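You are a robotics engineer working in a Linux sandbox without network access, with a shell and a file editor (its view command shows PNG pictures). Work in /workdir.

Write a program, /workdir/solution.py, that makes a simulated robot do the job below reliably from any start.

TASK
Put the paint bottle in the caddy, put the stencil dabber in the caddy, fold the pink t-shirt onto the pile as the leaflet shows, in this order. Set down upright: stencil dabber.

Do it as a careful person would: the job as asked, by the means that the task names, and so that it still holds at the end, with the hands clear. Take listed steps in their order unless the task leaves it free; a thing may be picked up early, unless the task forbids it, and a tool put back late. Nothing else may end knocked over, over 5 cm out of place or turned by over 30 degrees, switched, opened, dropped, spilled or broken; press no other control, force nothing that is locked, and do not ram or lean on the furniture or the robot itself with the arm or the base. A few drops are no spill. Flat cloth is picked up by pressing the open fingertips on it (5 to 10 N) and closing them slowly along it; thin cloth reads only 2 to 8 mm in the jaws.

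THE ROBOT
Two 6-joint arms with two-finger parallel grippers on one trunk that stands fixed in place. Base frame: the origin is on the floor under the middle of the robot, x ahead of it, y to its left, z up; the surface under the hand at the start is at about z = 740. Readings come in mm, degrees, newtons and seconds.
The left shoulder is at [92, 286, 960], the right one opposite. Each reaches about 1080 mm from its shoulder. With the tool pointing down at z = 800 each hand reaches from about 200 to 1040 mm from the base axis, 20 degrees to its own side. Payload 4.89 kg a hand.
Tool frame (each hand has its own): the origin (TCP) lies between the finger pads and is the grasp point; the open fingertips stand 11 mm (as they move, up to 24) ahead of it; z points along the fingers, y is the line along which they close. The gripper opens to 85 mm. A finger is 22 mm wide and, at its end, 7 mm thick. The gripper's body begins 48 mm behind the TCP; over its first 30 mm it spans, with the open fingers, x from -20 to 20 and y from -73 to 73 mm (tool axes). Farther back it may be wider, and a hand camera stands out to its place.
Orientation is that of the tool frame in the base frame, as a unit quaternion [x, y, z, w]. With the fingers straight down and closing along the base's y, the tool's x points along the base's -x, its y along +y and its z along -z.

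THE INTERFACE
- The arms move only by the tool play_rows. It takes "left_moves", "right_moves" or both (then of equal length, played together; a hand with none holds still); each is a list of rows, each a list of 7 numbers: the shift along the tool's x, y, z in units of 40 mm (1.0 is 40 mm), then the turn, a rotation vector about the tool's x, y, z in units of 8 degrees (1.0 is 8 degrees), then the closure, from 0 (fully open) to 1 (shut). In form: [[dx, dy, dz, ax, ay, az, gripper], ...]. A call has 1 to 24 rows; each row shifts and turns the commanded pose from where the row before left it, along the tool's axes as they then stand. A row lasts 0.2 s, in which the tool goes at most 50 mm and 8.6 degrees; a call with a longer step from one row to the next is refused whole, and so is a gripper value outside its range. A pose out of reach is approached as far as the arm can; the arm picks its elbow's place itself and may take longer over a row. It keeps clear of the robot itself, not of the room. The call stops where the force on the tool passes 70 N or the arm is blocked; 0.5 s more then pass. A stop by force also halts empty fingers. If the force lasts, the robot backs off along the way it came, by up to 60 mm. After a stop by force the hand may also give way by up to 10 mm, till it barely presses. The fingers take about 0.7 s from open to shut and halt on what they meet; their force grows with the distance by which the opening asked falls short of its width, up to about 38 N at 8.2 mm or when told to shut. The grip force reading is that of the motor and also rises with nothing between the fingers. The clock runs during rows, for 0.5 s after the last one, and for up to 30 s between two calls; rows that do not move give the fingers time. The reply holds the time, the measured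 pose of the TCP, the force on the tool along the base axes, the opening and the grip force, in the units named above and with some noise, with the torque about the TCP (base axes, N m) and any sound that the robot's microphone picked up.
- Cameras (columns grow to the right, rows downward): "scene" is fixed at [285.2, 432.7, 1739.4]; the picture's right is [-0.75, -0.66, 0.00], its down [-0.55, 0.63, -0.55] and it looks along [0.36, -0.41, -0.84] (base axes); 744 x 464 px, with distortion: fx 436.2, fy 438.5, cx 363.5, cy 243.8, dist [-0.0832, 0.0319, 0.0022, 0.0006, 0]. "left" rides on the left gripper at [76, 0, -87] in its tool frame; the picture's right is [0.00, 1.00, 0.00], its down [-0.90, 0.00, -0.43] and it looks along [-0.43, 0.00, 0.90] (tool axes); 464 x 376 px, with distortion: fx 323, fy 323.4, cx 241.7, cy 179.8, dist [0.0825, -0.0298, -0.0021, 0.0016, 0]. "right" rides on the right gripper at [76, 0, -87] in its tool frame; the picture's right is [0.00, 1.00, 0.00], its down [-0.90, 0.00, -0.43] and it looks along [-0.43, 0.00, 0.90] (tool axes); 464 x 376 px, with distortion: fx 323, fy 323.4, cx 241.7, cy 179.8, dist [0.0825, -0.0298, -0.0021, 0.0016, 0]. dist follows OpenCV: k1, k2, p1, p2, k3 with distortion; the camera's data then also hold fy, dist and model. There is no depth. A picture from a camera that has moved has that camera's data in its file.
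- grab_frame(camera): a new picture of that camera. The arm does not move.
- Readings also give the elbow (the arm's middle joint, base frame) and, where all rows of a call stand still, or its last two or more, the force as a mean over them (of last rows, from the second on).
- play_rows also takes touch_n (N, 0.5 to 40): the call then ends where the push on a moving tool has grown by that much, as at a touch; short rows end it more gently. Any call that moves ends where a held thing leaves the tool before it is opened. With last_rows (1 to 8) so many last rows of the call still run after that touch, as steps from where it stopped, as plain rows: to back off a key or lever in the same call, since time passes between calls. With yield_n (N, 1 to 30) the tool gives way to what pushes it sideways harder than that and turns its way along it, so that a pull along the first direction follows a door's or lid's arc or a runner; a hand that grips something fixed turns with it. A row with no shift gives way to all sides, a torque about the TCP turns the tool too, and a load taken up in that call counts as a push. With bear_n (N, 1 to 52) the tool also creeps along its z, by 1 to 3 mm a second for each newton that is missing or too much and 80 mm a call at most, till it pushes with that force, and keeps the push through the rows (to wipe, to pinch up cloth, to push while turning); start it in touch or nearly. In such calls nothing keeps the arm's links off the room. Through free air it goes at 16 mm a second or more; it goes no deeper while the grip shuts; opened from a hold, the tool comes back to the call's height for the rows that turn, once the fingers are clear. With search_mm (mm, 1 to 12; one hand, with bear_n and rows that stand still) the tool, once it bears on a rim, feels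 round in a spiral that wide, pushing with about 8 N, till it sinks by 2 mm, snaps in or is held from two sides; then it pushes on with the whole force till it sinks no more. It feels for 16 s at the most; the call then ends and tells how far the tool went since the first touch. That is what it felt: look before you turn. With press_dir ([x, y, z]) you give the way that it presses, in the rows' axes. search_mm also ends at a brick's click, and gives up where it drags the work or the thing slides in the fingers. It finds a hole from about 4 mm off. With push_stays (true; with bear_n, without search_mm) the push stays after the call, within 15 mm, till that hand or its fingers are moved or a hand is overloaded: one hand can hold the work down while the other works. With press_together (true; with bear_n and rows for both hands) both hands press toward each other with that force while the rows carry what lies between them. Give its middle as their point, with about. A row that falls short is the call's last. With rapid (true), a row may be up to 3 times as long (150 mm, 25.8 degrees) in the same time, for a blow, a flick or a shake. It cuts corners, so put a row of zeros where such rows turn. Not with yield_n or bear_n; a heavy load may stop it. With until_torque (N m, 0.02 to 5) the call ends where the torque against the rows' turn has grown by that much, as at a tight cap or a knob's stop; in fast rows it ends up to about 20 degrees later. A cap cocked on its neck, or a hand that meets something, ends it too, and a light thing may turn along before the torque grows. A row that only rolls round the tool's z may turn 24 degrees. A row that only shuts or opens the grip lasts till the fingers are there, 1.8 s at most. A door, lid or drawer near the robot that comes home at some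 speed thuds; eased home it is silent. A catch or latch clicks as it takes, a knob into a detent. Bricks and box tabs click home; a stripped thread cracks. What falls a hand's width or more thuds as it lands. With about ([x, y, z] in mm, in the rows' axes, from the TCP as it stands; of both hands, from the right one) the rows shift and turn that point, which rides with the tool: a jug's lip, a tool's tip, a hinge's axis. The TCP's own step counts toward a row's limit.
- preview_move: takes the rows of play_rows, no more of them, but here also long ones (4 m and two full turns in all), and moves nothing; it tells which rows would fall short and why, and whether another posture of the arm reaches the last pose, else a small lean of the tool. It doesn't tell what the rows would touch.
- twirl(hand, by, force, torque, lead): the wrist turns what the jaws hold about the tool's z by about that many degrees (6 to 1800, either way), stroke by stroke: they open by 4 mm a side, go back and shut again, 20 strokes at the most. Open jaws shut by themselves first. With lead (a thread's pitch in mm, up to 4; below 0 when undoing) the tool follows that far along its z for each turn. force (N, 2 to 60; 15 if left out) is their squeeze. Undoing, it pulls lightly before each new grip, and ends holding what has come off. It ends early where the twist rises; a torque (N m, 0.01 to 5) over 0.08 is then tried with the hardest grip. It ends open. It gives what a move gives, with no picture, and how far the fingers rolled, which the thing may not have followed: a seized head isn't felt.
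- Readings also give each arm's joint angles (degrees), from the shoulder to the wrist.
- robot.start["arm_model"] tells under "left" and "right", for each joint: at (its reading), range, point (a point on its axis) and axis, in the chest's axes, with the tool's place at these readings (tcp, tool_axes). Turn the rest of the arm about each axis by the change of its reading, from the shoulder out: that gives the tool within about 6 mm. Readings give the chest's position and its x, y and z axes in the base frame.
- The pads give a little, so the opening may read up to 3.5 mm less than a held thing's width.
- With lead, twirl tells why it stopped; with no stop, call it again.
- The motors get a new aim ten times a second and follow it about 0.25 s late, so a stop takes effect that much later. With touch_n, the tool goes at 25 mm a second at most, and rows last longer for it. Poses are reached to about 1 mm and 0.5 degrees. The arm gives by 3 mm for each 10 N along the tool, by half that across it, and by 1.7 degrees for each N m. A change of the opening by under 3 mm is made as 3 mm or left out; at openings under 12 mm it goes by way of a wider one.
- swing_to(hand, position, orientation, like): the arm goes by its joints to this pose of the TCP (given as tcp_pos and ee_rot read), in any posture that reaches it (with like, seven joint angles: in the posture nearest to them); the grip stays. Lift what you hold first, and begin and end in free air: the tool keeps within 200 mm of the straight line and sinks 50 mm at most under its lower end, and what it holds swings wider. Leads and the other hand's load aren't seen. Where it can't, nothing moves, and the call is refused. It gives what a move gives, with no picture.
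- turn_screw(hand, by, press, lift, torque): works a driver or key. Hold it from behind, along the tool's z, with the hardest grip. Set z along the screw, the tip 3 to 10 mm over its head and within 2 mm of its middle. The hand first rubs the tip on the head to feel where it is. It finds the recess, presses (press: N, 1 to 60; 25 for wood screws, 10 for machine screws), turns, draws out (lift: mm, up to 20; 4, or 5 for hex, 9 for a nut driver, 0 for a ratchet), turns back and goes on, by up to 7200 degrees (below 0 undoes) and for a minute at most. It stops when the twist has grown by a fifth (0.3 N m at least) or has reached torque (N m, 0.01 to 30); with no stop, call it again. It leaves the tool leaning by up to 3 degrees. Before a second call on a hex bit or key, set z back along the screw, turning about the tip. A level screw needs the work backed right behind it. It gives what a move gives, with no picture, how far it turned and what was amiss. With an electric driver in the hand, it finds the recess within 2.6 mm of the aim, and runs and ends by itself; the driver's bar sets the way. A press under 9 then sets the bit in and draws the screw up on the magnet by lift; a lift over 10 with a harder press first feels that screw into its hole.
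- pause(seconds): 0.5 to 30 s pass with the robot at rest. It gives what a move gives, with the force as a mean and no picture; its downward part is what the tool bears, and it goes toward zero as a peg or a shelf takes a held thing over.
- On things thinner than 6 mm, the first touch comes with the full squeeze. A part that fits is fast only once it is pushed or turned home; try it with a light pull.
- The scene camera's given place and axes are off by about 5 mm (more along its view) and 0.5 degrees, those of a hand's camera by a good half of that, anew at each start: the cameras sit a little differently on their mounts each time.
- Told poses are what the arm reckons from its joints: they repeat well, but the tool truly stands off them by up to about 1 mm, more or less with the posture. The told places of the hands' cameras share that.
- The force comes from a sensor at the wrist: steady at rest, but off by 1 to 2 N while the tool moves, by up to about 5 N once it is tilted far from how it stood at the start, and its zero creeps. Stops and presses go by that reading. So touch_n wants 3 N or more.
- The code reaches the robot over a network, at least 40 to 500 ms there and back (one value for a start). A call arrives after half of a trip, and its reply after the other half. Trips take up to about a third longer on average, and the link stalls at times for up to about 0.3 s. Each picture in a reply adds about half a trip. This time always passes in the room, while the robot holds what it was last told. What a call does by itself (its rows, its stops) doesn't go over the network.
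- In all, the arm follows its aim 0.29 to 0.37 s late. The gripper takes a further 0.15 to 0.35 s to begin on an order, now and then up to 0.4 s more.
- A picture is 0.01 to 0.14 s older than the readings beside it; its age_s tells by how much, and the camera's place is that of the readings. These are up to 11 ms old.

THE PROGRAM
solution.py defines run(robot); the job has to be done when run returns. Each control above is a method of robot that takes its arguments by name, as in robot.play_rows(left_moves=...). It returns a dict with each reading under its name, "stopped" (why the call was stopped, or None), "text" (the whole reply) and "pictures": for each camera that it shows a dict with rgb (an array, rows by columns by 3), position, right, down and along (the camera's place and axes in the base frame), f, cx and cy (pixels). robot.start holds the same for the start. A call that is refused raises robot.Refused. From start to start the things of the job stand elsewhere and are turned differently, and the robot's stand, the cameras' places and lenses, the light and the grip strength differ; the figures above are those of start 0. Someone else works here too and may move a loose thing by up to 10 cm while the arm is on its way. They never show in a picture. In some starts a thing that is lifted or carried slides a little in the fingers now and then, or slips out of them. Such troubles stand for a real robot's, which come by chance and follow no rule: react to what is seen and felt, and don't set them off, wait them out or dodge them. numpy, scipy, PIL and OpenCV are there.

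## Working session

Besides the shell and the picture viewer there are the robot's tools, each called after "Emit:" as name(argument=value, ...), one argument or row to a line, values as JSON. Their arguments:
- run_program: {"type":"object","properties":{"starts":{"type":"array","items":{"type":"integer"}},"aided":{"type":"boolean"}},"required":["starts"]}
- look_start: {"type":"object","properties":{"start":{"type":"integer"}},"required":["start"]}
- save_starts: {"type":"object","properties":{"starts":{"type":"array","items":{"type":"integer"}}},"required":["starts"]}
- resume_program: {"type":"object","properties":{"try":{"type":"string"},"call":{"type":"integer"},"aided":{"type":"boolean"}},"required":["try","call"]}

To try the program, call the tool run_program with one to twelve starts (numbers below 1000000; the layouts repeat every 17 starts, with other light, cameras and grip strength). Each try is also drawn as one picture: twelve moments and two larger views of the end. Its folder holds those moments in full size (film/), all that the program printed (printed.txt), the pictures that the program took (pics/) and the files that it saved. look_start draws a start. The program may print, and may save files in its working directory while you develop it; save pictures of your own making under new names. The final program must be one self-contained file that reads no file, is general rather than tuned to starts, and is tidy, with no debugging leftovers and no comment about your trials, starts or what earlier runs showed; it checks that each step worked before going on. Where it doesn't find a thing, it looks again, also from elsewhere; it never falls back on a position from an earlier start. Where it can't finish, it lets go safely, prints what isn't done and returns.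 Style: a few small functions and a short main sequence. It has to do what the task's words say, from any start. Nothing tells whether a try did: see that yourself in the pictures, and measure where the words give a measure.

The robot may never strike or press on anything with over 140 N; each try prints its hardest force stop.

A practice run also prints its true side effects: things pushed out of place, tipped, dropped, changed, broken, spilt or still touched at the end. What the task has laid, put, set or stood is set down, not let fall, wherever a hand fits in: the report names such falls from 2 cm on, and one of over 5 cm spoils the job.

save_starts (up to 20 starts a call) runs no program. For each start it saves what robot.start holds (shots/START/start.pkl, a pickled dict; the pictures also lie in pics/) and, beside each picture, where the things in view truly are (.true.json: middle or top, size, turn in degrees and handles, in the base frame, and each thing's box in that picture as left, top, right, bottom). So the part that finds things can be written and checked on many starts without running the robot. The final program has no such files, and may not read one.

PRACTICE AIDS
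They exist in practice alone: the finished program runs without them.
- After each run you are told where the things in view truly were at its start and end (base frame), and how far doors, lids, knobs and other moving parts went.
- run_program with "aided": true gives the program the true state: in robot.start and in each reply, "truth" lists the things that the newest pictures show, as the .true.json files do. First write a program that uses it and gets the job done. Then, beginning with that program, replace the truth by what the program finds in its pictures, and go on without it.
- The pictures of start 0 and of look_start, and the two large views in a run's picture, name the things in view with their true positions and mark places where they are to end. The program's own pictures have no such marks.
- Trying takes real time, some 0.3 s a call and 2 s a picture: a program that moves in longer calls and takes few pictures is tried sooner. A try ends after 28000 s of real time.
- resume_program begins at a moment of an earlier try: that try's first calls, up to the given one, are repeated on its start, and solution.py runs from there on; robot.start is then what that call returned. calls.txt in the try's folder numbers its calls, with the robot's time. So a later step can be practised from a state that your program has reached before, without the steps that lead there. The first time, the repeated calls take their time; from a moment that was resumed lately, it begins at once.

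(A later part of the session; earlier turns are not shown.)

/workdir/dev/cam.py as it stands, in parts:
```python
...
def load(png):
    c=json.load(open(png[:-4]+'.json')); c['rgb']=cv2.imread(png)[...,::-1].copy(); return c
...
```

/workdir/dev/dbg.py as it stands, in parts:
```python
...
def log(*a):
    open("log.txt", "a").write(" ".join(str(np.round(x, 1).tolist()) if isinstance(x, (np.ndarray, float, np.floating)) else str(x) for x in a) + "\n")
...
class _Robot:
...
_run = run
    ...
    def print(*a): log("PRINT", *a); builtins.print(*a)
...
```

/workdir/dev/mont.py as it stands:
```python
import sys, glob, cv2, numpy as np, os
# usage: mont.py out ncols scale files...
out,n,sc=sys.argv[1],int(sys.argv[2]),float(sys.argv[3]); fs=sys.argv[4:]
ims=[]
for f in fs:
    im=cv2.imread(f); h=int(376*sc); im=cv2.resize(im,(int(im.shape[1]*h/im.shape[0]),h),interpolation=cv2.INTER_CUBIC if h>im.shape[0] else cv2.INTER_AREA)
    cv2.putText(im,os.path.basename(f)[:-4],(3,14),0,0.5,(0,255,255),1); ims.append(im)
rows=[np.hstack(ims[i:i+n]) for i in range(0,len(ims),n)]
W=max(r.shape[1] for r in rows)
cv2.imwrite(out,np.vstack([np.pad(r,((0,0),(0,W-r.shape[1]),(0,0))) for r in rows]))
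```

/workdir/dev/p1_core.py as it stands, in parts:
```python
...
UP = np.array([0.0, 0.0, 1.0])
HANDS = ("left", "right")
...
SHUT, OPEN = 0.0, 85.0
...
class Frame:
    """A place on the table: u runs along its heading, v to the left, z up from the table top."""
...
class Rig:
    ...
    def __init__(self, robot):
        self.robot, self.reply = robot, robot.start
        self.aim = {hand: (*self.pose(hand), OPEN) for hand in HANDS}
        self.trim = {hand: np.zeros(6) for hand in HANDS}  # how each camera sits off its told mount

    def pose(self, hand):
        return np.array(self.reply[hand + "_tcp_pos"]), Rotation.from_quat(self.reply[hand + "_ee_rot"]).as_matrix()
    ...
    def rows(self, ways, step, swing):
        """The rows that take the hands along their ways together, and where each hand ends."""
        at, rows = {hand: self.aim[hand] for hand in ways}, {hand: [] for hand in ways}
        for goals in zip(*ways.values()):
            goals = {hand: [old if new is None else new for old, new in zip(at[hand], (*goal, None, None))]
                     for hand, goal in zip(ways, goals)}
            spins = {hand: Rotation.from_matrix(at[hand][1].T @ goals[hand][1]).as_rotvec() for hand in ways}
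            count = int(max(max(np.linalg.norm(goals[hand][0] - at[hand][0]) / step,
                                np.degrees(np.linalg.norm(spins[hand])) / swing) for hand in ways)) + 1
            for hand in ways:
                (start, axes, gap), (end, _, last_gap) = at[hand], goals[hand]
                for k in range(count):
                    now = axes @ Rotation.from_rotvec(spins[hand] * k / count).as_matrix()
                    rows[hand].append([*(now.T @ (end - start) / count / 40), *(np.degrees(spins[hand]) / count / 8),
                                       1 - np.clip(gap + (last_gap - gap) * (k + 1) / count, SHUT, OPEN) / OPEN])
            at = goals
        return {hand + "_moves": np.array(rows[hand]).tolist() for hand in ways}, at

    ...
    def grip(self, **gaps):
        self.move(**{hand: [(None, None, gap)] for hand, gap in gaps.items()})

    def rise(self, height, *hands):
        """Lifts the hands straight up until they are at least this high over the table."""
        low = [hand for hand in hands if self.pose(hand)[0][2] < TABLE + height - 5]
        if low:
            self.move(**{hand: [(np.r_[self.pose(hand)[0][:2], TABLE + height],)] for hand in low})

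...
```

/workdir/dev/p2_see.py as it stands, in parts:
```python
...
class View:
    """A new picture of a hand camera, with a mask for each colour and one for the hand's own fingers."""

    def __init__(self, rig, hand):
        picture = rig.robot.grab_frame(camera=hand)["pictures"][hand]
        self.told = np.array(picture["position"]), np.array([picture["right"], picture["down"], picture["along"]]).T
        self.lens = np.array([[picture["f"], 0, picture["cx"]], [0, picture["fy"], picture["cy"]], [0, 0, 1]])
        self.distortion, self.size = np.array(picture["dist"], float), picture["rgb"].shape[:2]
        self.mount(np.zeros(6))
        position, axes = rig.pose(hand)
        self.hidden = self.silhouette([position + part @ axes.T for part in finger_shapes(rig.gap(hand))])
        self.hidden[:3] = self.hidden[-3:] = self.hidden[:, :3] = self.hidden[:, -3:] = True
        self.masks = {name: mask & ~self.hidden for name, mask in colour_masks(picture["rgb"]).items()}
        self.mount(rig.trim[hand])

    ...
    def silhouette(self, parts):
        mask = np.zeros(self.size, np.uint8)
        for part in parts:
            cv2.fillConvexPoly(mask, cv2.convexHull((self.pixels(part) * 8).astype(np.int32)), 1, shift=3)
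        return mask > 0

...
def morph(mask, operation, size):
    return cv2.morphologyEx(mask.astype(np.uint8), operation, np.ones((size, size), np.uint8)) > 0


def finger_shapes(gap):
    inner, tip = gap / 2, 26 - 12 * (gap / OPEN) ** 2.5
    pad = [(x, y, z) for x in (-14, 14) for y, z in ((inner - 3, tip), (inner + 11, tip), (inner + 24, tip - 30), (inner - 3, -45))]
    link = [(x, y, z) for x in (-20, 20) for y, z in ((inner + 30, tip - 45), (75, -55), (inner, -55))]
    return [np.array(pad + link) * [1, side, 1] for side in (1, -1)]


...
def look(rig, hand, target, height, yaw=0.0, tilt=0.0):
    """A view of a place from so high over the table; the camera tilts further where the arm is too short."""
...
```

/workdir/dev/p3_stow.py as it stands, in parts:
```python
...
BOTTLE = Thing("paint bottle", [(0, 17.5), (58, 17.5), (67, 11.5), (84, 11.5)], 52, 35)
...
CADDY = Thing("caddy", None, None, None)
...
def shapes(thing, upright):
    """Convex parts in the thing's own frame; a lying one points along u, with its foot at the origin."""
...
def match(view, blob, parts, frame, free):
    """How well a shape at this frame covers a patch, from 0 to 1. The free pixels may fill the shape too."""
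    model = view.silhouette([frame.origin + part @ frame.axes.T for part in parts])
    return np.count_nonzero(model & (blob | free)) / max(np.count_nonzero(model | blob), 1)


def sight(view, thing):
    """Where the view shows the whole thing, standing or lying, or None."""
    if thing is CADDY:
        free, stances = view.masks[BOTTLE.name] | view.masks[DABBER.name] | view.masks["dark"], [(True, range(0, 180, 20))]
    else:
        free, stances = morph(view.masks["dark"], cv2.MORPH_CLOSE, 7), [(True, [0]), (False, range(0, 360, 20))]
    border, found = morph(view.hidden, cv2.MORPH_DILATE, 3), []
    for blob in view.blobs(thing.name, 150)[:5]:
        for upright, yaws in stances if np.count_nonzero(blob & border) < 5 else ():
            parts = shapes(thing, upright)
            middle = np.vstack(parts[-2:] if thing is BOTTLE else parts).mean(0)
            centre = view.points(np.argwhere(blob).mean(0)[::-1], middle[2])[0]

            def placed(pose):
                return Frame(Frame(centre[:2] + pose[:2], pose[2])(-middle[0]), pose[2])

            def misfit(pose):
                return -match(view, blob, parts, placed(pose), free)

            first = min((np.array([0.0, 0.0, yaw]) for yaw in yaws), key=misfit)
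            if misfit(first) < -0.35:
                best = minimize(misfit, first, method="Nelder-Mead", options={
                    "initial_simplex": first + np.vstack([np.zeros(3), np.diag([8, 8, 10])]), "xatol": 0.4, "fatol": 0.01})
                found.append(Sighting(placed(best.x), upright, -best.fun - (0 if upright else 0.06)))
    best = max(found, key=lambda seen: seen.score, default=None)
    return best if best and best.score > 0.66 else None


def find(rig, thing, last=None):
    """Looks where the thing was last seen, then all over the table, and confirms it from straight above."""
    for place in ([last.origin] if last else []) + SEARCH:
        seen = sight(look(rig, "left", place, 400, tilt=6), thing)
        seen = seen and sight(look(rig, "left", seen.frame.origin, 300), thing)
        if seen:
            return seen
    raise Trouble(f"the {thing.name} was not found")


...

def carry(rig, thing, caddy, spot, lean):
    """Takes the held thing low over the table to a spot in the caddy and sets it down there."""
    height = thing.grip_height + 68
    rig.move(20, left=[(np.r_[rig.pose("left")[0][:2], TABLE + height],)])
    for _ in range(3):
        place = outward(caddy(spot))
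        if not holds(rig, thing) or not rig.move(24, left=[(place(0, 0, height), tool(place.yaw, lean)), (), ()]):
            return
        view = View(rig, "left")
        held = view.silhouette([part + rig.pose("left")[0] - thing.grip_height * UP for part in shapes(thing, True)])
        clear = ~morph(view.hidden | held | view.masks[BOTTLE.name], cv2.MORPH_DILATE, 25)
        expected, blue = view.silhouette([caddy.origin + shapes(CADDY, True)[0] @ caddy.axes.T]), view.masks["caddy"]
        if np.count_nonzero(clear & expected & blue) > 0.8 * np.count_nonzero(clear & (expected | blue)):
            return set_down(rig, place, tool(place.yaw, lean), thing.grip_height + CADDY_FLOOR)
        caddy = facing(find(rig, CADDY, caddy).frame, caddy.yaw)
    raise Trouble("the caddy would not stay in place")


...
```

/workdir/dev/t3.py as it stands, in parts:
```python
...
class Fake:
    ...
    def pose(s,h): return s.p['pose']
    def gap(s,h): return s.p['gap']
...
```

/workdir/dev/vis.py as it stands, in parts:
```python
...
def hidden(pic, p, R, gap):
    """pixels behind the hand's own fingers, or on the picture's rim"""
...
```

```bash
cd /workdir/dev; cat p4_fold.py p5_main.py dbg.py build.py
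```

```text
# ---------------------------------------------------------------- the shirt

def mirrored(half):
    half = np.array(half, float)
    return np.vstack([half, half[-2::-1] * [1, -1]])


# Outlines as (u, v): the spread shirt from the middle of its hem, a folded one from its middle.
SHIRT = mirrored([(0, 167), (263, 167), (249, 206), (338, 261), (409, 140), (440, 66), (451, 54), (438, 28), (435, 0)])
FOLDED = mirrored([(-107, 70), (-99, 82), (-56, 86), (82, 90), (89, 88), (98, 59), (109, 48), (100, 25), (98, 0)])
PINCHES = {"left": (34, 155), "right": (337, 248)}  # the hem's corner and the sleeve's tip
PINCH_GAP = 30.0
CREASES = {"left": 86.0, "right": 91.0}  # half the folded width at each pinch
FOLD_LOSS = 9.0  # how much nearer the middle a crease falls than half way between pinch and release
RELEASE_HEIGHT = {"left": 12.0, "right": 18.0}
HEM_OVERHANG, FOLD_OVERHANG = 26.0, 36.0
HEM_SHORT = 53.0  # how far before the collar's points the fingers let the hem go
PILE_TOP = 42.0


def shirt_views(rig, shirt):
    rig.park("left")
    return [look(rig, "right", shirt(u), 440, shirt.yaw, tilt) for u, tilt in ((100, 10), (420, 22))]


def calibrate(rig, views, shirt):
    """Finds how the right camera sits on its mount from views of the spread shirt. Returns the shirt's frame."""
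    rims = [view.rim("pink")[::4] for view in views]
    spread = np.array([3, 3, 3, 0.3, 0.3, 0.3])

    def misfit(x):
        for view in views:
            view.mount(x[3:])
        points = np.vstack([view.points(rim, 3) for view, rim in zip(views, rims) if len(rim)])
        return np.r_[np.sqrt(np.log1p((distances(Frame(x, x[2]).local(points), SHIRT) / 3) ** 2)), 1.5 * x[3:] / spread]

    best = least_squares(misfit, np.r_[shirt.origin[:2], shirt.yaw, np.zeros(6)], x_scale=np.r_[3, 3, 0.3, spread], max_nfev=25).x
    rig.trim["right"] = best[3:]
    for view in views:
        view.mount(best[3:])
    return Frame(best, best[2])


def find_shirt(rig):
    """The frame of the spread shirt."""
    rig.park("left")
    for place in ((760, -180), (700, -420), (700, 40), (950, -180)):
        points = outline([look(rig, "right", place, 480, tilt=14)], "pink", 3)
        if len(points) < 200:
            continue
        shirt, _ = fit_outline(points, SHIRT, Frame(points.mean(0) - [200, 0, 0]), (80, 30, 8))
        views = shirt_views(rig, shirt) + [look(rig, "right", shirt(190, -side * 60), 400, side * 90, 4) for side in (1, -1)]
        shirt, share = fit_outline(outline(views, "pink", 3), SHIRT, shirt)
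        if share > 0.5:
            return calibrate(rig, views, shirt)
    raise Trouble("the spread shirt was not found")


def find_edge(rig, shirt):
    """A frame on the table's near edge before the shirt, headed across the table."""
    for before in (20, 130):
        view = look(rig, "right", shirt(-before), 400, shirt.yaw, 4)
        wood, floor = morph(view.masks["wood"], cv2.MORPH_OPEN, 3), morph(view.masks["floor"], cv2.MORPH_OPEN, 9)
        rim = np.argwhere(wood & ~morph(wood, cv2.MORPH_ERODE, 3) & morph(floor, cv2.MORPH_DILATE, 7))[:, ::-1]
        if len(rim) < 60:
            continue
        u, v = shirt.local(view.points(rim, 0)).T
        lines = [(slope, at) for slope in np.arange(-0.2, 0.2, 0.005) for at in np.arange(-200, 40, 2)]
        slope, at = max(lines, key=lambda line: np.count_nonzero(np.abs(u - line[0] * v - line[1]) < 2))
        near = np.abs(u - slope * v - at) < 4
        if near.sum() > 60 and np.ptp(v[near]) > 150:
            slope, at = np.polyfit(v[near], u[near], 1)
            return Frame(shirt(at), shirt.yaw - np.degrees(np.arctan(slope)))
    raise Trouble("the table's edge was not found")


def overhang(hem, edge):
    return -edge.local(hem)[0]


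def fingertips(place, axes, gap=None):
    """The waypoint that brings the lowest corner of the fingertips to a place."""
    return on_tips(place + 11 * np.clip(axes[2, 0] * 10, -1, 1) * axes[:, 0], axes, gap)


def press(rig, spots, gap, depth):
    """Sets the fingertips on the cloth with about 7 N. Each hand's spot is a place on the table and the tool's axes."""
    rig.rise(150, *spots)
    rig.must("the shirt", **{hand: [fingertips(place + z * UP, axes, gap) for z in (130, 16)] for hand, (place, axes) in spots.items()})
    idle = {hand: rig.push(hand) for hand in spots}
    rig.must("the shirt", 7, **{hand: [fingertips(place - depth * UP, axes)] for hand, (place, axes) in spots.items()})
    deeper = {hand: np.clip(0.3 * (7 - rig.push(hand) + idle[hand]), -2, 2) for hand in spots}
    if max(np.abs(list(deeper.values()))) > 0.6:
        rig.move(**{hand: [(rig.aim[hand][0] - deeper[hand] * UP,)] for hand in spots})


def slide(rig, cloth, edge, wanted, half_width, depth):
    """Presses on both sides of the cloth and slides it till its near end hangs so far over the edge."""
    now = overhang(cloth(), edge)
    goal = Frame(cloth() - (wanted - now) * edge.axes[:, 0], edge.yaw + np.clip(cloth.yaw - edge.yaw, -1, 1))
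    spots = {"left": (max(now, wanted) + 24, half_width), "right": (max(now, wanted) + 24, -half_width)}
    press(rig, {hand: (cloth(*spot), tool(cloth.yaw)) for hand, spot in spots.items()}, SHUT, depth)
    ends = {hand: rig.aim[hand][0] + goal(*spot) - cloth(*spot) for hand, spot in spots.items()}
    rig.move(12, **{hand: [(end,), (), (end + 22 * UP,)] for hand, end in ends.items()})
    rig.rise(190, *HANDS)
    return goal


def pinch_tool(hand, shirt, side):
    """The turn and lean with which a hand reaches its pinch at this side of the shirt."""
    place = shirt(PINCHES[hand][0], side * PINCHES[hand][1])
    for lean in range(0, 45, 3):
        swivel = 0.8 * np.clip(heading(place - SHOULDER[hand]) - shirt.yaw, -lean, lean)
        if in_reach(hand, *fingertips(place, tool(shirt.yaw + swivel, lean))[:2]):
            break
    return swivel, lean


def fold_arc(hand, shirt, side, crease):
    """The way of one hand from its pinch over the crease to the middle of the shirt."""
    (u, start), (swivel, lean) = PINCHES[hand], pinch_tool(hand, shirt, side)
    end, way = 2 * (crease + FOLD_LOSS) - start, []
    for k in (1 - np.cos(np.linspace(0, np.pi, 15))) / 2:
        height = 2 + 0.72 * (start - crease) * max(np.sin(np.pi * k), 0) ** 0.9 + k * (RELEASE_HEIGHT[hand] - 2)
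        way.append(fingertips(shirt(u, side * (start + k * (end - start)), height), tool(shirt.yaw + swivel * (1 - 2 * k), lean)))
    return way


def pinching(rig):
    return all(rig.gap(hand) > 0.8 for hand in HANDS)


def try_side(rig, shirt, side, widen):
    """Pinches the hem's corner and the sleeve's tip and lays them in. If one is lost, the other is laid back."""
    arcs = {hand: fold_arc(hand, shirt, side, CREASES[hand] + widen) for hand in HANDS}
    press(rig, {hand: (shirt(u, side * v), arcs[hand][0][1]) for hand, (u, v) in PINCHES.items()}, PINCH_GAP, 1.5)
    rig.grip(left=SHUT, right=SHUT)
    laid = pinching(rig) and rig.move(**{hand: arc[1:] for hand, arc in arcs.items()}) and pinching(rig)
    if not laid:
        reached = np.argmin([np.linalg.norm(point[0] - rig.pose("right")[0]) for point in arcs["right"]])
        rig.move(**{hand: [(point[0] + 5 * UP, point[1]) for point in arc[reached::-1]] for hand, arc in arcs.items()})
    onward = shirt.axes[:, 1] * side * (-1 if laid else 1)
    rig.move(6, **{hand: [(rig.aim[hand][0] + 10 * onward + 2 * UP, None, 26), (), ()] for hand in HANDS})
    rig.move(20, **{hand: [(rig.aim[hand][0] + 8 * onward + 30 * UP,)] for hand in HANDS})
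    rig.rise(190, *HANDS)
    return laid


def see_shirt(rig, guess, folded=()):
    """The shirt's frame, fitted to what is not folded yet, and its whole outline in that frame."""
    points = outline(shirt_views(rig, guess), "pink", 5 if folded else 3)
    spread = np.all([side * guess.local(points)[:, 1] < 65 for side in (0, *folded)], axis=0)
    if spread.sum() < 150:
        raise Trouble("the shirt is no longer in sight")
    shirt, _ = fit_outline(points[spread], SHIRT, guess, (12, 3))
    return shirt, shirt.local(points)


def extents(points, side):
    """How far the outline stands out to one side at the hem, the waist and the sleeves."""
    return np.array([np.percentile(np.r_[0, side * points[np.abs(points[:, 0] - u) < 40, 1]], 80) for u in (60, 200, 340)])


def fold_side(rig, shirt, side, widen, folded):
    """Folds one side and its sleeve in. Returns the shirt's frame and the mean place of the crease."""
    for _ in range(4):
        try_side(rig, shirt, side, widen)
        shirt, points = see_shirt(rig, shirt, (*folded, side))
        if extents(points, side).max() < 125:
            return shirt, extents(points, side).mean()
        shirt, points = see_shirt(rig, shirt, folded)
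    raise Trouble("a side of the shirt would not fold in")


def see_cloth(rig, guess, length, height):
    """The frame at the middle of the near end of the folded cloth, its length and its width."""
    rig.park("left")
    views = shirt_views(rig, guess) if length > 300 else [look(rig, "right", guess(length / 2 + 30), 400, guess.yaw, 8)]
    points = outline(views, "pink", height)
    if len(points) < 150:
        raise Trouble("the shirt is no longer in sight")
    box, length, width = bounding_box(points, guess.yaw)
    return Frame(box(-length / 2), box.yaw), length, width


def bring_to_edge(rig, cloth, edge, wanted, length, thickness):
    """Slides the folded cloth till its near end can be taken by its faces."""
    for _ in range(4):
        cloth, length, width = see_cloth(rig, cloth, length, thickness)
        if -6 < overhang(cloth(), edge) - wanted < 14:
            return cloth, length, width
        cloth = slide(rig, cloth, edge, wanted, width / 2 - 14, 2 - thickness / 3)
    raise Trouble("the shirt would not slide to the table's edge")


def scoop(place, axes, gap):
    """The waypoint that brings the tip of the lower finger to a place."""
    upward = axes[:, 1] * np.sign(axes[2, 1])
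    return on_tips(place + gap / 2 * upward + 13 * (gap / OPEN) ** 2.5 * axes[:, 2], axes, gap)


def edge_tools(brink, spots, pitch, splay):
    turns = {"right": (splay, 0), "left": (np.clip(splay - 20, -25, -10), 180)}
    return {hand: edge_tool(brink, pitch, *turns[hand]) for hand in spots}


def take_end(rig, brink, spots, hang):
    """Takes the overhanging end of the cloth by its faces, at each hand's v. Returns the pitch and splay used."""
    rig.rise(190, *spots)
    rig.must("the table's edge", **{hand: [on_tips(brink(30, spots[hand] * 1.5, 170), axes, 64)]
                                    for hand, axes in edge_tools(brink, spots, 75, 0).items()})
    for pitch, splay in [(pitch, splay) for pitch in range(42, 75, 4) for splay in (10, 3, -4, -11)]:
        tools = edge_tools(brink, spots, pitch, splay)

        def ways(*steps):
            return {hand: [scoop(brink(u, spots[hand], z), tools[hand], gap) for u, z, gap in steps] for hand in spots}

        down = (-hang - 14, 70, 64), (-hang - 14, -18, 64)
        if rig.reaches(**ways(*down, (-hang - 24, -18, 64), (-9, 6, SHUT))):
            rig.must("the table's edge", **ways(*down))
            rig.must("the shirt's end", 12, **ways((-11, -18, 64)))
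            rig.move(4, **ways((-10, 3, 40), (-9, 6, 12)))
            rig.grip(**dict.fromkeys(spots, SHUT))
            return pitch, splay
    raise Trouble("the shirt's end is out of reach")


def back_off(rig, frame, gap, *hands):
    """Opens the upper finger and draws the lower one out from under the cloth."""
    ways = {}
    for hand in hands:
        position, axes, _ = rig.aim[hand]
        opened = position + axes[:, 1] * np.sign(axes[:, 1] @ (frame.axes[:, 0] + UP)) * (gap - rig.gap(hand)) / 2
        ways[hand] = [(opened, None, gap), (), (), (opened - 36 * frame.axes[:, 0],)]
    rig.move(8, **ways)
    rig.rise(190, *hands)


def fold_hem(rig, strip, edge):
    """Takes the hem at the table's edge, draws the shirt near and lays the hem just short of the collar."""
    for _ in range(3):
        strip, _, width = bring_to_edge(rig, strip, edge, HEM_OVERHANG, 450, 6)
        brink, spots = Frame(strip(overhang(strip(), edge)), strip.yaw), {"left": width / 2 - 28, "right": 28 - width / 2}
        pitch, splay = take_end(rig, brink, spots, overhang(strip(), edge))
        if pinching(rig):
            break
        back_off(rig, brink, 40, *HANDS)
    else:
        raise Trouble("the hem could not be taken")

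    def swing(count, *points):
        rig.must("the collar", **{hand: [on_tips(brink(u, v, z), edge_tools(brink, spots, tilt, splay)[hand])
                                         for u, z, tilt in curve(points, count)] + [()] for hand, v in spots.items()})

    swing(12, (-9, 6, pitch), (-60, 90, max(pitch, 62)), (-90, 245, 75))
    swing(9, (-90, 245, 75), (0, 205, 85), (70, 140, 90))
    u, v = brink.local(outline([View(rig, "right")], "pink", 4)).T
    end = np.percentile(np.r_[0, u[(np.abs(v) < 80) & (u > 125)]], 98) - HEM_SHORT
    if end < 80 or not pinching(rig):
        raise Trouble("the hem could not be laid on the collar")
    swing(9, (70, 140, 90), (end - 12, 65, 92), (end, 19, 95))
    rig.move(**{hand: [(None, None, 40), (), (), (rig.aim[hand][0] + brink.axes @ [8, 0, 25],)] for hand in HANDS})
    rig.rise(190, *HANDS)
    return Frame(brink(-FOLD_OVERHANG), brink.yaw)


def find_pile(rig, last=None):
    """The frame of the pile's top shirt, headed toward its collar."""
    for place in ([last.origin] if last else []) + [(720, -560), (720, -780), (560, -520), (900, -560), (720, -340)]:
        points = outline([look(rig, "right", place, 450, tilt=6)], "green", PILE_TOP - 8)
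        if len(points) > 100:
            pile = bounding_box(points, 0)[0]
            points = outline([look(rig, "right", pile(20), 360, pile.yaw, 4)], "green", PILE_TOP - 8)
        if len(points) > 300:
            pile, share = fit_outline(points, FOLDED, bounding_box(points, 0)[0], (8, 3))
            if share > 0.6:
                return pile
    raise Trouble("the pile was not found")


def turn_over(rig, packet, edge):
    """Takes the folded shirt by its fold, lets it hang, turns it round and draws it over the pile."""
    pile = None
    for _ in range(3):
        packet, length, _ = bring_to_edge(rig, packet, edge, FOLD_OVERHANG, 220, 16)
        pile, hang = find_pile(rig, pile), overhang(packet(), edge)
        brink = Frame(packet(hang), packet.yaw)
        pitch, splay = take_end(rig, brink, {"right": 0}, hang)
        if rig.gap("right") > 4:
            break
        back_off(rig, brink, 50, "right")
    else:
        raise Trouble("the folded shirt could not be taken")

    def way(frame, count, roll, *points):
        return [on_tips(frame(u, 0, z), edge_tool(frame, tilt, -splay if roll else splay, roll)) for u, z, tilt in curve(points, count)]

    rig.must("the lift", right=way(brink, 12, 0, (-9, 6, pitch), (25, 110, max(pitch, 65)), (90, 215, 85), (120, 290, 90)))
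    top = next((tilt for tilt in range(80, 40, -5) if in_reach("right", *way(pile, 1, 180, (0, 0, 0), (140, 290, tilt))[0][:2])), 40)
    behind = way(pile, 1, 180, (0, 0, 0), (140, 290, top))[0]
    rig.must("the pile", 30, right=[((rig.aim["right"][0] + behind[0]) / 2 + 12 * UP, tool()), behind])
    end = hang - length / 2
    for last in range(40, 80, 5):
        laying = way(pile, 22, 180, (140, 290, top), (135, 217, top), (70, 207, max(last, min(top, 75))), (0, 167, max(last, 62)),
                     (-45, 107, max(last, 50)), (end + 18, 72, last + 4), (end, 56, last))
        if rig.reaches(right=laying + [(laying[-1][0] - 36 * pile.axes[:, 0],)]):
            break
    rig.must("the pile", right=laying)
    back_off(rig, pile, 36, "right")
    return pile


def pat(rig, pile):
    """Presses the corners of the last fold flat."""
    for v in (-66, 66):
        rig.move(right=[on_tips(pile(-96, v, z), tool(pile.yaw), SHUT) for z in (130, PILE_TOP + 50)])
        rig.move(12, right=[on_tips(pile(-96, v, z), tool(pile.yaw)) for z in (PILE_TOP + 7, PILE_TOP + 7, PILE_TOP + 55)])
    rig.rise(190, "right")
    rig.grip(right=OPEN)


def check_on_pile(rig, pile):
    points = outline([look(rig, "right", pile(20), 380, pile.yaw, 4)], "pink", PILE_TOP + 16)
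    if len(points) < 200:
        raise Trouble("the shirt is not on the pile")
    off = np.abs(np.r_[np.percentile(pile.local(points), [1, 99], axis=0)] - [[-110, -90], [110, 90]]).max()
    if off > 20:
        raise Trouble(f"the shirt lies {off:.0f} mm off the pile's edges")


def fold_shirt(rig):
    shirt = find_shirt(rig)
    edge = find_edge(rig, shirt)
    if pinch_tool("right", shirt, 1)[1] > 15 and overhang(shirt(), edge) < 0:
        shirt, _ = see_shirt(rig, slide(rig, shirt, edge, 8, 159, 1.5))
    shirt, crease = fold_side(rig, shirt, -1, 0, ())
    shirt, _ = fold_side(rig, shirt, 1, np.clip(0.6 * (np.mean(list(CREASES.values())) - crease), -8, 8), (-1,))
    pile = turn_over(rig, fold_hem(rig, shirt, edge), edge)
    pat(rig, pile)
    check_on_pile(rig, pile)


# ---------------------------------------------------------------- the job

def let_go(rig):
    """Lowers whatever is still held till it touches, opens the hands and lifts them clear."""
    holding = [hand for hand in HANDS if rig.aim[hand][2] < 1 and rig.gap(hand) > 0.8]
    if holding:
        rig.move(10, touch=5, **{hand: [(np.r_[rig.pose(hand)[0][:2], TABLE + 28],)] for hand in holding})
        rig.grip(**{hand: rig.gap(hand) + 25 for hand in holding})
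    rig.rise(190, *HANDS)


def run(robot):
    rig, known = Rig(robot), {}
    steps = [("put the paint bottle in the caddy", lambda: stow(rig, BOTTLE, DABBER, known)),
             ("put the stencil dabber in the caddy", lambda: stow(rig, DABBER, BOTTLE, known)),
             ("fold the pink t-shirt onto the pile", lambda: fold_shirt(rig))]
    for number, (_, step) in enumerate(steps):
        try:
            step()
        except (Trouble, robot.Refused) as trouble:
            let_go(rig)
            print(f"Not done: {'; '.join(name for name, _ in steps[number:])} ({trouble}).")
            return
    print("Done.")

# ======== dev wrapper
import time, pickle, builtins
_t0 = time.time(); _truth = {}; _views = []; _n = [0]
def log(*a):
    open("log.txt", "a").write(" ".join(str(np.round(x, 1).tolist()) if isinstance(x, (np.ndarray, float, np.floating)) else str(x) for x in a) + "\n")
def _wrap(name, after=None, before=None):
    f = globals()[name]
    def g(*a, **k):
        if before: before(*a, **k)
        r = f(*a, **k)
        if after: after(r, *a, **k)
        return r
    globals()[name] = g
class _Robot:
    def __init__(s, r): s.r = r; s.start = r.start; s.Refused = r.Refused; s.n = 0
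    def __getattr__(s, name):
        def call(**k):
            r = getattr(s.r, name)(**k)
            if name != "preview_move" or 1: s.n += 1
            for t in r.get("truth", []):
                if "centre" in t and (t["name"] not in _truth or "green" not in t["name"] or t["centre"][2] > 765): _truth[t["name"]] = t
            if name == "grab_frame": s.pic = r["pictures"][k["camera"]]
            if name == "play_rows" and (r["stopped"] or "short" in r["text"]) and "as much as was asked" not in r["text"]:
                log("  !! call", s.n, r["stopped"] or r["text"][:200].replace("\n", " | "))
            return r
        return call
_vi = View.__init__
def _init(s, rig, hand):
    _vi(s, rig, hand); s.rgb = rig.robot.pic["rgb"]; _views.append(s)
    if SAVE: _store.append(dict(rig.robot.pic, pose=rig.pose(hand), gap=rig.gap(hand), truth=list(_truth.values()), trim=rig.trim[hand], hand=hand, tag=_tag[0])); pickle.dump(_store, open("store.pkl", "wb"))
View.__init__ = _init
_store = []; _tag = [""]; SAVE = True
def state(rig, tag):
    r = rig.reply; _tag[0] = tag
    log(f"[{tag}] c{rig.robot.n} t={r['clock']:.0f} real={time.time()-_t0:.0f}", *[f"| {h[0]} {np.round(r[h+'_tcp_pos']).astype(int).tolist()} F={r[h+'_contact_force'][2]} gap={r[h+'_finger_gap']}" for h in HANDS])
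def own(F):
    t = _truth.get("pink t-shirt")
    return "" if not t else f"own {[[int(round(x)) for x in (np.array(c) - F.origin) @ F.axes] for c in t['own_corners'] + [t['neck']]]} top {t['top_z'] - TABLE:.0f}"
def keep(name, views, F, z, box, marks=()):
    U, V = np.meshgrid(np.arange(box[1], box[0], -1.), np.arange(box[3], box[2], -1.), indexing="ij")
    P = F.origin + np.dstack([U, V, np.full_like(U, z)]) @ F.axes.T
    out = np.zeros(U.shape + (3,), np.uint8); best = np.full(U.shape, 1e9)
    for v in views:
        q = (P - v.eye) @ v.axes; x, y = q[..., 0] / q[..., 2], q[..., 1] / q[..., 2]; r2 = x * x + y * y; k = v.distortion
        gg = 1 + k[0] * r2 + k[1] * r2 * r2
        px = (v.lens[0, 0] * (x * gg + 2 * k[2] * x * y + k[3] * (r2 + 2 * x * x)) + v.lens[0, 2]).astype(np.float32)
        py = (v.lens[1, 1] * (y * gg + k[2] * (r2 + 2 * y * y) + 2 * k[3] * x * y) + v.lens[1, 2]).astype(np.float32)
        d = np.where(cv2.remap((~v.hidden).astype(np.uint8), px, py, 0) > 0, np.linalg.norm(q, axis=-1), 1e9)
        im = cv2.remap(v.rgb, px, py, cv2.INTER_CUBIC); out[d < best] = im[d < best]; best = np.minimum(best, d)
    for poly in marks:
        cv2.polylines(out, [np.array([(box[3] - b, box[1] - a) for a, b in poly]).round().astype(np.int32)], True, (0, 255, 255), 1)
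    _n[0] += 1; cv2.imwrite(f"{name}{_n[0]:02d}.png", out[..., ::-1])
def _box(a, b, w): return [(a, w), (b, w), (b, -w), (a, -w)]
def _err(n, F): return np.round(F.origin[:2] - _truth[n]["centre"][:2], 1) if n in _truth else ""
_wrap("find", lambda r, rig, th, *a: log("  find", th.name, r.frame.origin[:2], r.upright, round(r.score, 2), "err", _err(th.name, r.frame)))
_wrap("pick", lambda r, rig, th, place, lean: state(rig, f"pick {th.name} {r} lean {lean}"))
_wrap("stow", lambda r, rig, th, *a: state(rig, "stowed"))
_wrap("find_shirt", lambda r, rig: (state(rig, "find_shirt"), log("  frame", r.origin[:2], r.yaw, "trim", np.round(rig.trim["right"], 2).tolist(), own(r))))
_wrap("find_edge", lambda r, rig, s: log("  edge", r.origin[:2], r.yaw))
_wrap("press", lambda r, rig, *a: state(rig, "press"))
_wrap("slide", lambda r, rig, c, e, w, *a: log("  slide from", overhang(c(), e), "to", w))
_wrap("try_side", lambda r, rig, s, side, w: state(rig, f"side {side} widen {w:.1f} {r}"))
def _shirt(r, rig, guess, folded=()):
    log("  shirt", r[0].origin[:2], r[0].yaw, "ext", extents(r[1], 1), extents(r[1], -1), own(r[0]))
    keep("s", _views[-2:], r[0], 5, (-40, 470, -150, 280), [_box(0, 451, 90)])
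_wrap("see_shirt", _shirt)
def _cloth(r, rig, guess, length, h):
    log("  cloth", r[0].origin[:2], r[0].yaw, "size", r[1], r[2], own(r[0]))
    if length > 300: keep("t", _views[-2:], r[0], h, (-40, 470, -120, 120), [_box(0, 451, 90)])
    else: keep("p", _views[-1:], r[0], h, (-40, 260, -130, 130), [_box(0, 220, 90)])
_wrap("see_cloth", _cloth)
_pinching = pinching
def pinching(rig):
    log("  gaps", rig.gap("left"), rig.gap("right"), "F", rig.push("left"), rig.push("right")); return _pinching(rig)
_wrap("take_end", lambda r, rig, b, s, hang: state(rig, f"take_end {r} hang {hang:.0f}"))
_wrap("fold_hem", lambda r, rig, *a: state(rig, "hem"))
_wrap("find_pile", lambda r, rig, *a: log("  pile", r.origin[:2], r.yaw, "err", _err("folded green t-shirt", r), _truth.get("folded green t-shirt", {}).get("yaw")))
def _end(rig, pile):
    v = look(rig, "right", pile(20), 380, pile.yaw, 4); p = outline([v], "pink", PILE_TOP + 16); b, l, w = bounding_box(p, pile.yaw)
    state(rig, "end"); log("  RESULT centre", pile.local(b.origin), "yaw", b.yaw - pile.yaw, "size", l, w, "range", np.percentile(pile.local(p), [1, 99], axis=0).T, own(pile))
    keep("e", [v], pile, PILE_TOP + 16, (-150, 150, -130, 130), [_box(-110, 110, 90)])
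_wrap("turn_over", lambda r, rig, *a: (state(rig, "turned"), _end(rig, r)))
_wrap("check_on_pile", before=_end)
_run = run
def run(robot):
    global print
    def print(*a): log("PRINT", *a); builtins.print(*a)
    r = _Robot(robot)
    if "variant" in globals(): return variant(r)
    _run(r)
import sys
s="".join(open('/workdir/dev/'+n).read() for n in ('p1_core.py','p2_see.py','p3_stow.py','p4_fold.py','p5_main.py'))
for n in sys.argv[1:]: s+="\n"+open('/workdir/dev/'+n).read()
compile(s,'solution.py','exec'); open('/workdir/solution.py','w').write(s); print(len(s.splitlines()),'lines')
```

```bash
cd /workdir/dev; sed -i 's/(\*goal, None, None))\]/(*goal, None, None, None))]/' p1_core.py; python3 - <<'E'
s=open('dbg.py').read()
s=s.replace('''    if "variant" in globals(): return variant(r)
    _run(r)
''','''    try:
        variant(r) if "variant" in globals() else _run(r)
    except Exception:
        import traceback; log(traceback.format_exc()); builtins.print("CRASH")
''')
open('dbg.py','w').write(s)
E
python3 build.py dbg.py; ls ../runs | tail -8; cat ../runs/011_start0/calls.txt | head -8 | cut -c1-300
```

```text
893 lines
011_start8
011_start9
012_start11
012_start13
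012_start2
012_start4
012_start6
012_start9
1 2.1 s play_rows
2 2.2 s grab_frame
3 4.0 s play_rows
4 4.1 s grab_frame
5 6.9 s play_rows
6 7.1 s grab_frame
7 8.5 s play_rows
8 8.6 s grab_frame
```

Emit:
run_program(
  starts=[2,6],
  aided=true,
)

```text
start 2: the program ran to its end; ended at 59 s after 47 calls; force stops 0; side effects: none; picture: runs/013_start2/film.png
truly, at the start (base frame, mm): paint bottle middle [561.0, 17.0, 782.0], turned -84.0 degrees; caddy top [627.0, 177.0, 744.0], turned 94.0 degrees; stencil dabber middle [796.0, 16.0, 768.0], turned -172.0 degrees; pink t-shirt middle [775.0, -293.0, 742.0], its own corners (two of the hem, then the upper outer ends) [[551.0, -469.0, 742.0], [537.0, -137.0, 742.0], [879.0, -36.0, 743.0], [901.0, -540.0, 743.0]], the middle of its top edge [978.0, -284.0, 742.0], 100% lying open; caddy middle [627.0, 177.0, 757.0], turned 94.0 degrees
truly, at the end (base frame, mm): paint bottle middle [595.0, 174.0, 786.0], turned -70.0 degrees; caddy top [627.0, 177.0, 744.0], turned 94.0 degrees; stencil dabber middle [796.0, 16.0, 768.0], turned -172.0 degrees; pink t-shirt middle [775.0, -293.0, 742.0], its own corners (two of the hem, then the upper outer ends) [[551.0, -469.0, 742.0], [537.0, -137.0, 742.0], [879.0, -36.0, 743.0], [901.0, -540.0, 743.0]], the middle of its top edge [978.0, -284.0, 742.0], 100% lying open; caddy middle [627.0, 177.0, 757.0], turned 94.0 degrees
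Not done: put the paint bottle in the caddy; put the stencil dabber in the caddy; fold the pink t-shirt onto the pile (the caddy was not found).

start 6: the program ran to its end; ended at 80 s after 55 calls; force stops 0; side effects: none; picture: runs/013_start6/film.png
truly, at the start (base frame, mm): paint bottle middle [443.0, 307.0, 782.0], turned 64.0 degrees; caddy top [613.0, 185.0, 744.0], turned -20.0 degrees; stencil dabber middle [474.0, 200.0, 768.0], turned 9.0 degrees; pink t-shirt middle [704.0, -145.0, 742.0], its own corners (two of the hem, then the upper outer ends) [[475.0, -314.0, 742.0], [471.0, 19.0, 742.0], [816.0, 109.0, 743.0], [822.0, -396.0, 743.0]], the middle of its top edge [907.0, -143.0, 742.0], 100% lying open; caddy middle [613.0, 185.0, 757.0], turned -20.0 degrees
truly, at the end (base frame, mm): paint bottle middle [624.0, 209.0, 786.0], turned 61.0 degrees; caddy top [613.0, 185.0, 744.0], turned -20.0 degrees; stencil dabber middle [474.0, 200.0, 768.0], turned 9.0 degrees; pink t-shirt middle [704.0, -145.0, 742.0], its own corners (two of the hem, then the upper outer ends) [[475.0, -314.0, 742.0], [471.0, 19.0, 742.0], [816.0, 109.0, 743.0], [822.0, -396.0, 743.0]], the middle of its top edge [907.0, -143.0, 742.0], 100% lying open; caddy middle [613.0, 185.0, 757.0], turned -20.0 degrees
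Not done: put the paint bottle in the caddy; put the stencil dabber in the caddy; fold the pink t-shirt onto the pile (the caddy was not found).
```

```bash
cd /workdir/runs; cat 013_start2/log.txt; cat 013_start6/log.txt; ls 013_start2 013_start2/pics | head -50
```

```text
  find caddy [626.8, 175.7] True 1.0 err [-0.2, -1.3]
  find stencil dabber [797.5, 15.9] True 0.9 err [1.5, -0.1]
  find paint bottle [560.7, 17.2] True 1.0 err [-0.3, 0.2]
[pick paint bottle True lean 0] c20 t=25 real=24 | l [562, 16, 792] F=0.5 gap=34.6 | r [542, -310, 1017] F=-0.1 gap=85.3
PRINT Not done: put the paint bottle in the caddy; put the stencil dabber in the caddy; fold the pink t-shirt onto the pile (the caddy was not found).
  find caddy [610.4, 181.3] True 1.0 err [-2.6, -3.7]
  find stencil dabber [470.6, 196.4] True 1.0 err [-3.4, -3.6]
  find paint bottle [439.5, 303.6] True 1.0 err [-3.5, -3.4]
[pick paint bottle True lean 0] c30 t=43 real=39 | l [439, 304, 793] F=0.9 gap=34.4 | r [533, -173, 1053] F=0.2 gap=85.1
PRINT Not done: put the paint bottle in the caddy; put the stencil dabber in the caddy; fold the pink t-shirt onto the pile (the caddy was not found).
013_start2:
calls.txt
film
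film.png
log.txt
pics
printed.txt
solution.py
store.pkl

013_start2/pics:
000_left.json
000_left.png
000_right.json
000_right.png
000_scene.json
000_scene.png
002_left.json
002_left.png
004_left.json
004_left.png
007_left.json
007_left.png
009_left.json
009_left.png
011_left.json
011_left.png
014_left.json
014_left.png
016_left.json
016_left.png
018_left.json
018_left.png
021_left.json
021_left.png
027_left.json
027_left.png
037_left.json
037_left.png
039_left.json
039_left.png
042_left.json
042_left.png
044_left.json
044_left.png
046_left.json
046_left.png
049_left.json
049_left.png
051_left.json
```

```bash
cd /workdir/runs; cat 013_start2/calls.txt | tr '\n' ';' | cut -c1-1500; echo; ls 013_start2/pics/*left.png | tr '\n' ' '; python3 ../dev/mont.py /tmp/m.png 4 0.6 013_start2/pics/0{21,27,37,39,42,44,46,49}_left.png
```

```text
1 1.7 s play_rows;2 1.8 s grab_frame;3 3.6 s play_rows;4 3.6 s grab_frame;5 5.4 s play_rows;6 5.5 s grab_frame;7 7.5 s play_rows;8 7.6 s grab_frame;9 9.6 s play_rows;10 9.6 s grab_frame;11 12.1 s play_rows;12 12.2 s grab_frame;13 14.2 s play_rows;14 14.2 s grab_frame;15 16.7 s play_rows;16 16.8 s grab_frame;17 18.4 s play_rows;18 18.4 s grab_frame;19 22.5 s play_rows;20 24.6 s play_rows;21 26.2 s play_rows;22 28.7 s play_rows;23 28.8 s grab_frame;24 30.2 s play_rows;25 32.4 s play_rows;26 33.7 s play_rows;27 34.8 s play_rows;28 35.7 s play_rows;29 36.6 s play_rows;30 38.5 s play_rows;31 38.6 s grab_frame;32 40.4 s play_rows;33 40.5 s grab_frame;34 42.3 s play_rows;35 42.3 s grab_frame;36 44.3 s play_rows;37 44.4 s grab_frame;38 46.8 s play_rows;39 46.9 s grab_frame;40 50.0 s play_rows;41 50.1 s grab_frame;42 52.3 s play_rows;43 52.4 s grab_frame;44 55.5 s play_rows;45 55.6 s grab_frame;46 58.4 s play_rows;47 58.5 s grab_frame;

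013_start2/pics/000_left.png 013_start2/pics/002_left.png 013_start2/pics/004_left.png 013_start2/pics/007_left.png 013_start2/pics/009_left.png 013_start2/pics/011_left.png 013_start2/pics/014_left.png 013_start2/pics/016_left.png 013_start2/pics/018_left.png 013_start2/pics/021_left.png 013_start2/pics/027_left.png 013_start2/pics/037_left.png 013_start2/pics/039_left.png 013_start2/pics/042_left.png 013_start2/pics/044_left.png 013_start2/pics/046_left.png 013_start2/pics/049_left.png 013_start2/pics/051_left.png 013_start2/pics/054_left.png 013_start2/pics/056_left.png 
```

View /tmp/m.png

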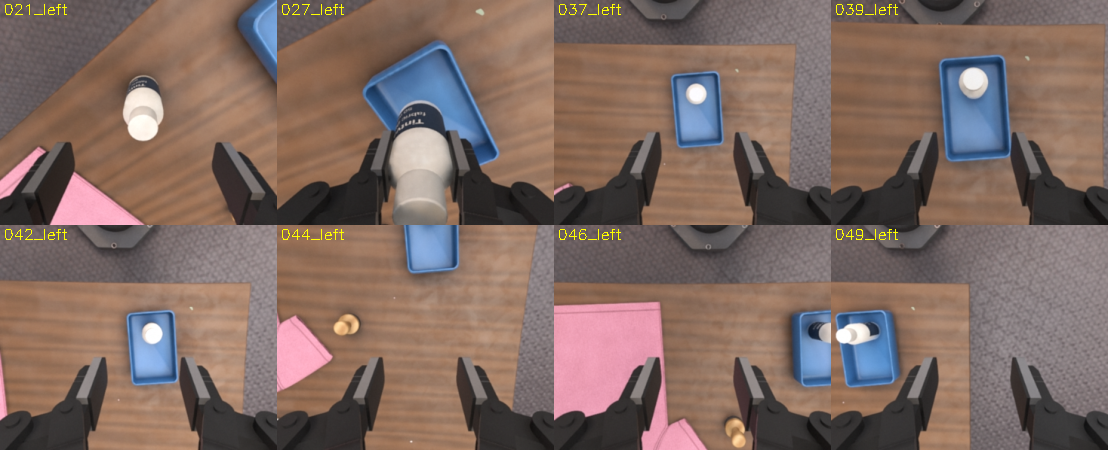

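```bash
cd /workdir/dev; python3 - <<'E'
def sub(fn, a, b):
    s=open(fn).read(); assert s.count(a)==1, (fn, a, s.count(a)); open(fn,'w').write(s.replace(a,b))
sub('p1_core.py', '''  # how each camera sits off its told mount
''', '''  # how each camera sits off its told mount
        self.load = {hand: [] for hand in HANDS}  # the convex parts of what each hand carries, in its tool frame
''')
sub('p2_see.py', "for part in finger_shapes(rig.gap(hand))])", "for part in finger_shapes(rig.gap(hand)) + rig.load[hand]])")
sub('p2_see.py', "one for the hand's own fingers.", "one for what the hand itself hides.")
sub('p3_stow.py', '''    model = view.silhouette([frame.origin + part @ frame.axes.T for part in parts])
''', '''    model = view.silhouette([frame.origin + part @ frame.axes.T for part in parts]) & ~view.hidden
''')
sub('p3_stow.py', '''if np.count_nonzero(blob & border) < 5 else ():''', '''if thing is CADDY or np.count_nonzero(blob & border) < 5 else ():''')
sub('p3_stow.py', '''    """Where the view shows the whole thing, standing or lying, or None."""''', '''    """Where the view shows the thing, standing or lying, or None. Only the caddy may be partly hidden."""''')
sub('p3_stow.py', '''        seen = sight(look(rig, "left", place, 400, tilt=6), thing)
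        seen = seen and sight(look(rig, "left", seen.frame.origin, 300), thing)
        if seen:
            return seen
''', '''        for height in (400, 320, 320):
            seen = sight(look(rig, "left", Frame(place)(35), height), thing)
            if not seen:
                break
            if height < 400 and np.linalg.norm(seen.frame.origin - place) < 20:
                return seen
            place = seen.frame.origin
''')
sub('p3_stow.py', '''        view = View(rig, "left")
        held = view.silhouette([part + rig.pose("left")[0] - thing.grip_height * UP for part in shapes(thing, True)])
        clear = ~morph(view.hidden | held | view.masks[BOTTLE.name], cv2.MORPH_DILATE, 25)
''', '''        view = View(rig, "left")
        clear = ~morph(view.hidden | view.masks[BOTTLE.name], cv2.MORPH_DILATE, 25)
''')
sub('p3_stow.py', '''            carry(rig, thing, caddy, spot, lean)
            known[thing.name] = Frame(rig.pose("left")[0])
        rig.grip(left=max(rig.aim["left"][2], 50))
''', '''            rig.load["left"] = [(part * [1.15, 1.15, 1] - thing.grip_height * UP) @ rig.pose("left")[1] for part in shapes(thing, True)]
            carry(rig, thing, caddy, spot, lean)
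            known[thing.name], rig.load["left"] = Frame(rig.pose("left")[0]), []
        rig.grip(left=max(rig.aim["left"][2], 50))
        rig.rise(150, "left")
        rig.grip(left=OPEN)
''')
E
python3 build.py dbg.py; python3 t3.py 2>&1 | tail -8
```

```text
899 lines
    R=sum(Pool(6).map(one,range(12)),[])
          ~~~~~~~~~~~^^^^^^^^^^^^^^^
    return self._map_async(func, iterable, mapstar, chunksize).get()
           ~~~~~~~~~~~~~~~~~~~~~~~~~~~~~~~~~~~~~~~~~~~~~~~~~~~~~~~^^
    raise self._value
AttributeError: 'Fake' object has no attribute 'load'
```

Emit:
run_program(
  starts=[2,6,4],
  aided=true,
)

```text
start 2: the program ran to its end; ended at 150 s after 120 calls; force stops 0; side effects: none; picture: runs/014_start2/film.png
truly, at the start (base frame, mm): paint bottle middle [561.0, 17.0, 782.0], turned -84.0 degrees; caddy top [627.0, 177.0, 744.0], turned 94.0 degrees; stencil dabber middle [796.0, 16.0, 768.0], turned -172.0 degrees; pink t-shirt middle [775.0, -293.0, 742.0], its own corners (two of the hem, then the upper outer ends) [[551.0, -469.0, 742.0], [537.0, -137.0, 742.0], [879.0, -36.0, 743.0], [901.0, -540.0, 743.0]], the middle of its top edge [978.0, -284.0, 742.0], 100% lying open; caddy middle [627.0, 177.0, 757.0], turned 94.0 degrees
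truly, at the end (base frame, mm): paint bottle middle [596.0, 173.0, 786.0], turned -70.0 degrees; caddy top [627.0, 177.0, 744.0], turned 94.0 degrees; stencil dabber middle [657.0, 178.0, 772.0], turned -169.0 degrees; pink t-shirt middle [775.0, -293.0, 742.0], its own corners (two of the hem, then the upper outer ends) [[551.0, -469.0, 742.0], [537.0, -137.0, 742.0], [879.0, -36.0, 743.0], [901.0, -540.0, 743.0]], the middle of its top edge [978.0, -284.0, 742.0], 100% lying open; folded green t-shirt middle [692.0, -671.0, 771.0], turned -77.0 degrees; leaflet middle [1109.0, -327.0, 873.0], turned -91.0 degrees
Not done: fold the pink t-shirt onto the pile (the hands stopped short of the shirt).

start 6: the program ran to its end; ended at 146 s after 108 calls; force stops 0; side effects: none; picture: runs/014_start6/film.png
truly, at the start (base frame, mm): paint bottle middle [443.0, 307.0, 782.0], turned 64.0 degrees; caddy top [613.0, 185.0, 744.0], turned -20.0 degrees; stencil dabber middle [474.0, 200.0, 768.0], turned 9.0 degrees; pink t-shirt middle [704.0, -145.0, 742.0], its own corners (two of the hem, then the upper outer ends) [[475.0, -314.0, 742.0], [471.0, 19.0, 742.0], [816.0, 109.0, 743.0], [822.0, -396.0, 743.0]], the middle of its top edge [907.0, -143.0, 742.0], 100% lying open; caddy middle [613.0, 185.0, 757.0], turned -20.0 degrees
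truly, at the end (base frame, mm): paint bottle middle [624.0, 211.0, 786.0], turned 57.0 degrees; caddy top [613.0, 184.0, 744.0], turned -20.0 degrees; stencil dabber middle [601.0, 151.0, 772.0], turned 1.0 degrees; pink t-shirt middle [704.0, -145.0, 742.0], its own corners (two of the hem, then the upper outer ends) [[475.0, -314.0, 742.0], [471.0, 19.0, 742.0], [816.0, 109.0, 743.0], [822.0, -396.0, 743.0]], the middle of its top edge [907.0, -143.0, 742.0], 100% lying open; caddy middle [613.0, 184.0, 757.0], turned -20.0 degrees
Not done: fold the pink t-shirt onto the pile (the table's edge was not found).

start 4: the program ran to its end; ended at 339 s after 193 calls; force stops 0; side effects: none; picture: runs/014_start4/film.png
truly, at the start (base frame, mm): paint bottle middle [767.0, 329.0, 782.0], turned -85.0 degrees; caddy top [941.0, 263.0, 744.0], turned -100.0 degrees; stencil dabber middle [645.0, 145.0, 768.0], turned 91.0 degrees; pink t-shirt middle [810.0, -83.0, 742.0], its own corners (two of the hem, then the upper outer ends) [[573.0, -242.0, 742.0], [585.0, 91.0, 742.0], [934.0, 165.0, 743.0], [916.0, -340.0, 743.0]], the middle of its top edge [1013.0, -90.0, 742.0], 100% lying open; caddy middle [941.0, 263.0, 757.0], turned -100.0 degrees
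truly, at the end (base frame, mm): paint bottle middle [969.0, 254.0, 786.0], turned -91.0 degrees; caddy top [941.0, 263.0, 744.0], turned -100.0 degrees; stencil dabber middle [908.0, 265.0, 772.0], turned 107.0 degrees; pink t-shirt middle [790.0, -534.0, 796.0], its own corners (two of the hem, then the upper outer ends) [[884.0, -531.0, 791.0], [887.0, -578.0, 786.0], [814.0, -471.0, 799.0], [814.0, -611.0, 799.0]], the middle of its top edge [901.0, -573.0, 783.0], 25% lying open; folded green t-shirt middle [804.0, -537.0, 771.0], turned -104.0 degrees; folded green t-shirt middle [800.0, -547.0, 750.0], turned -106.0 degrees
Done.
```

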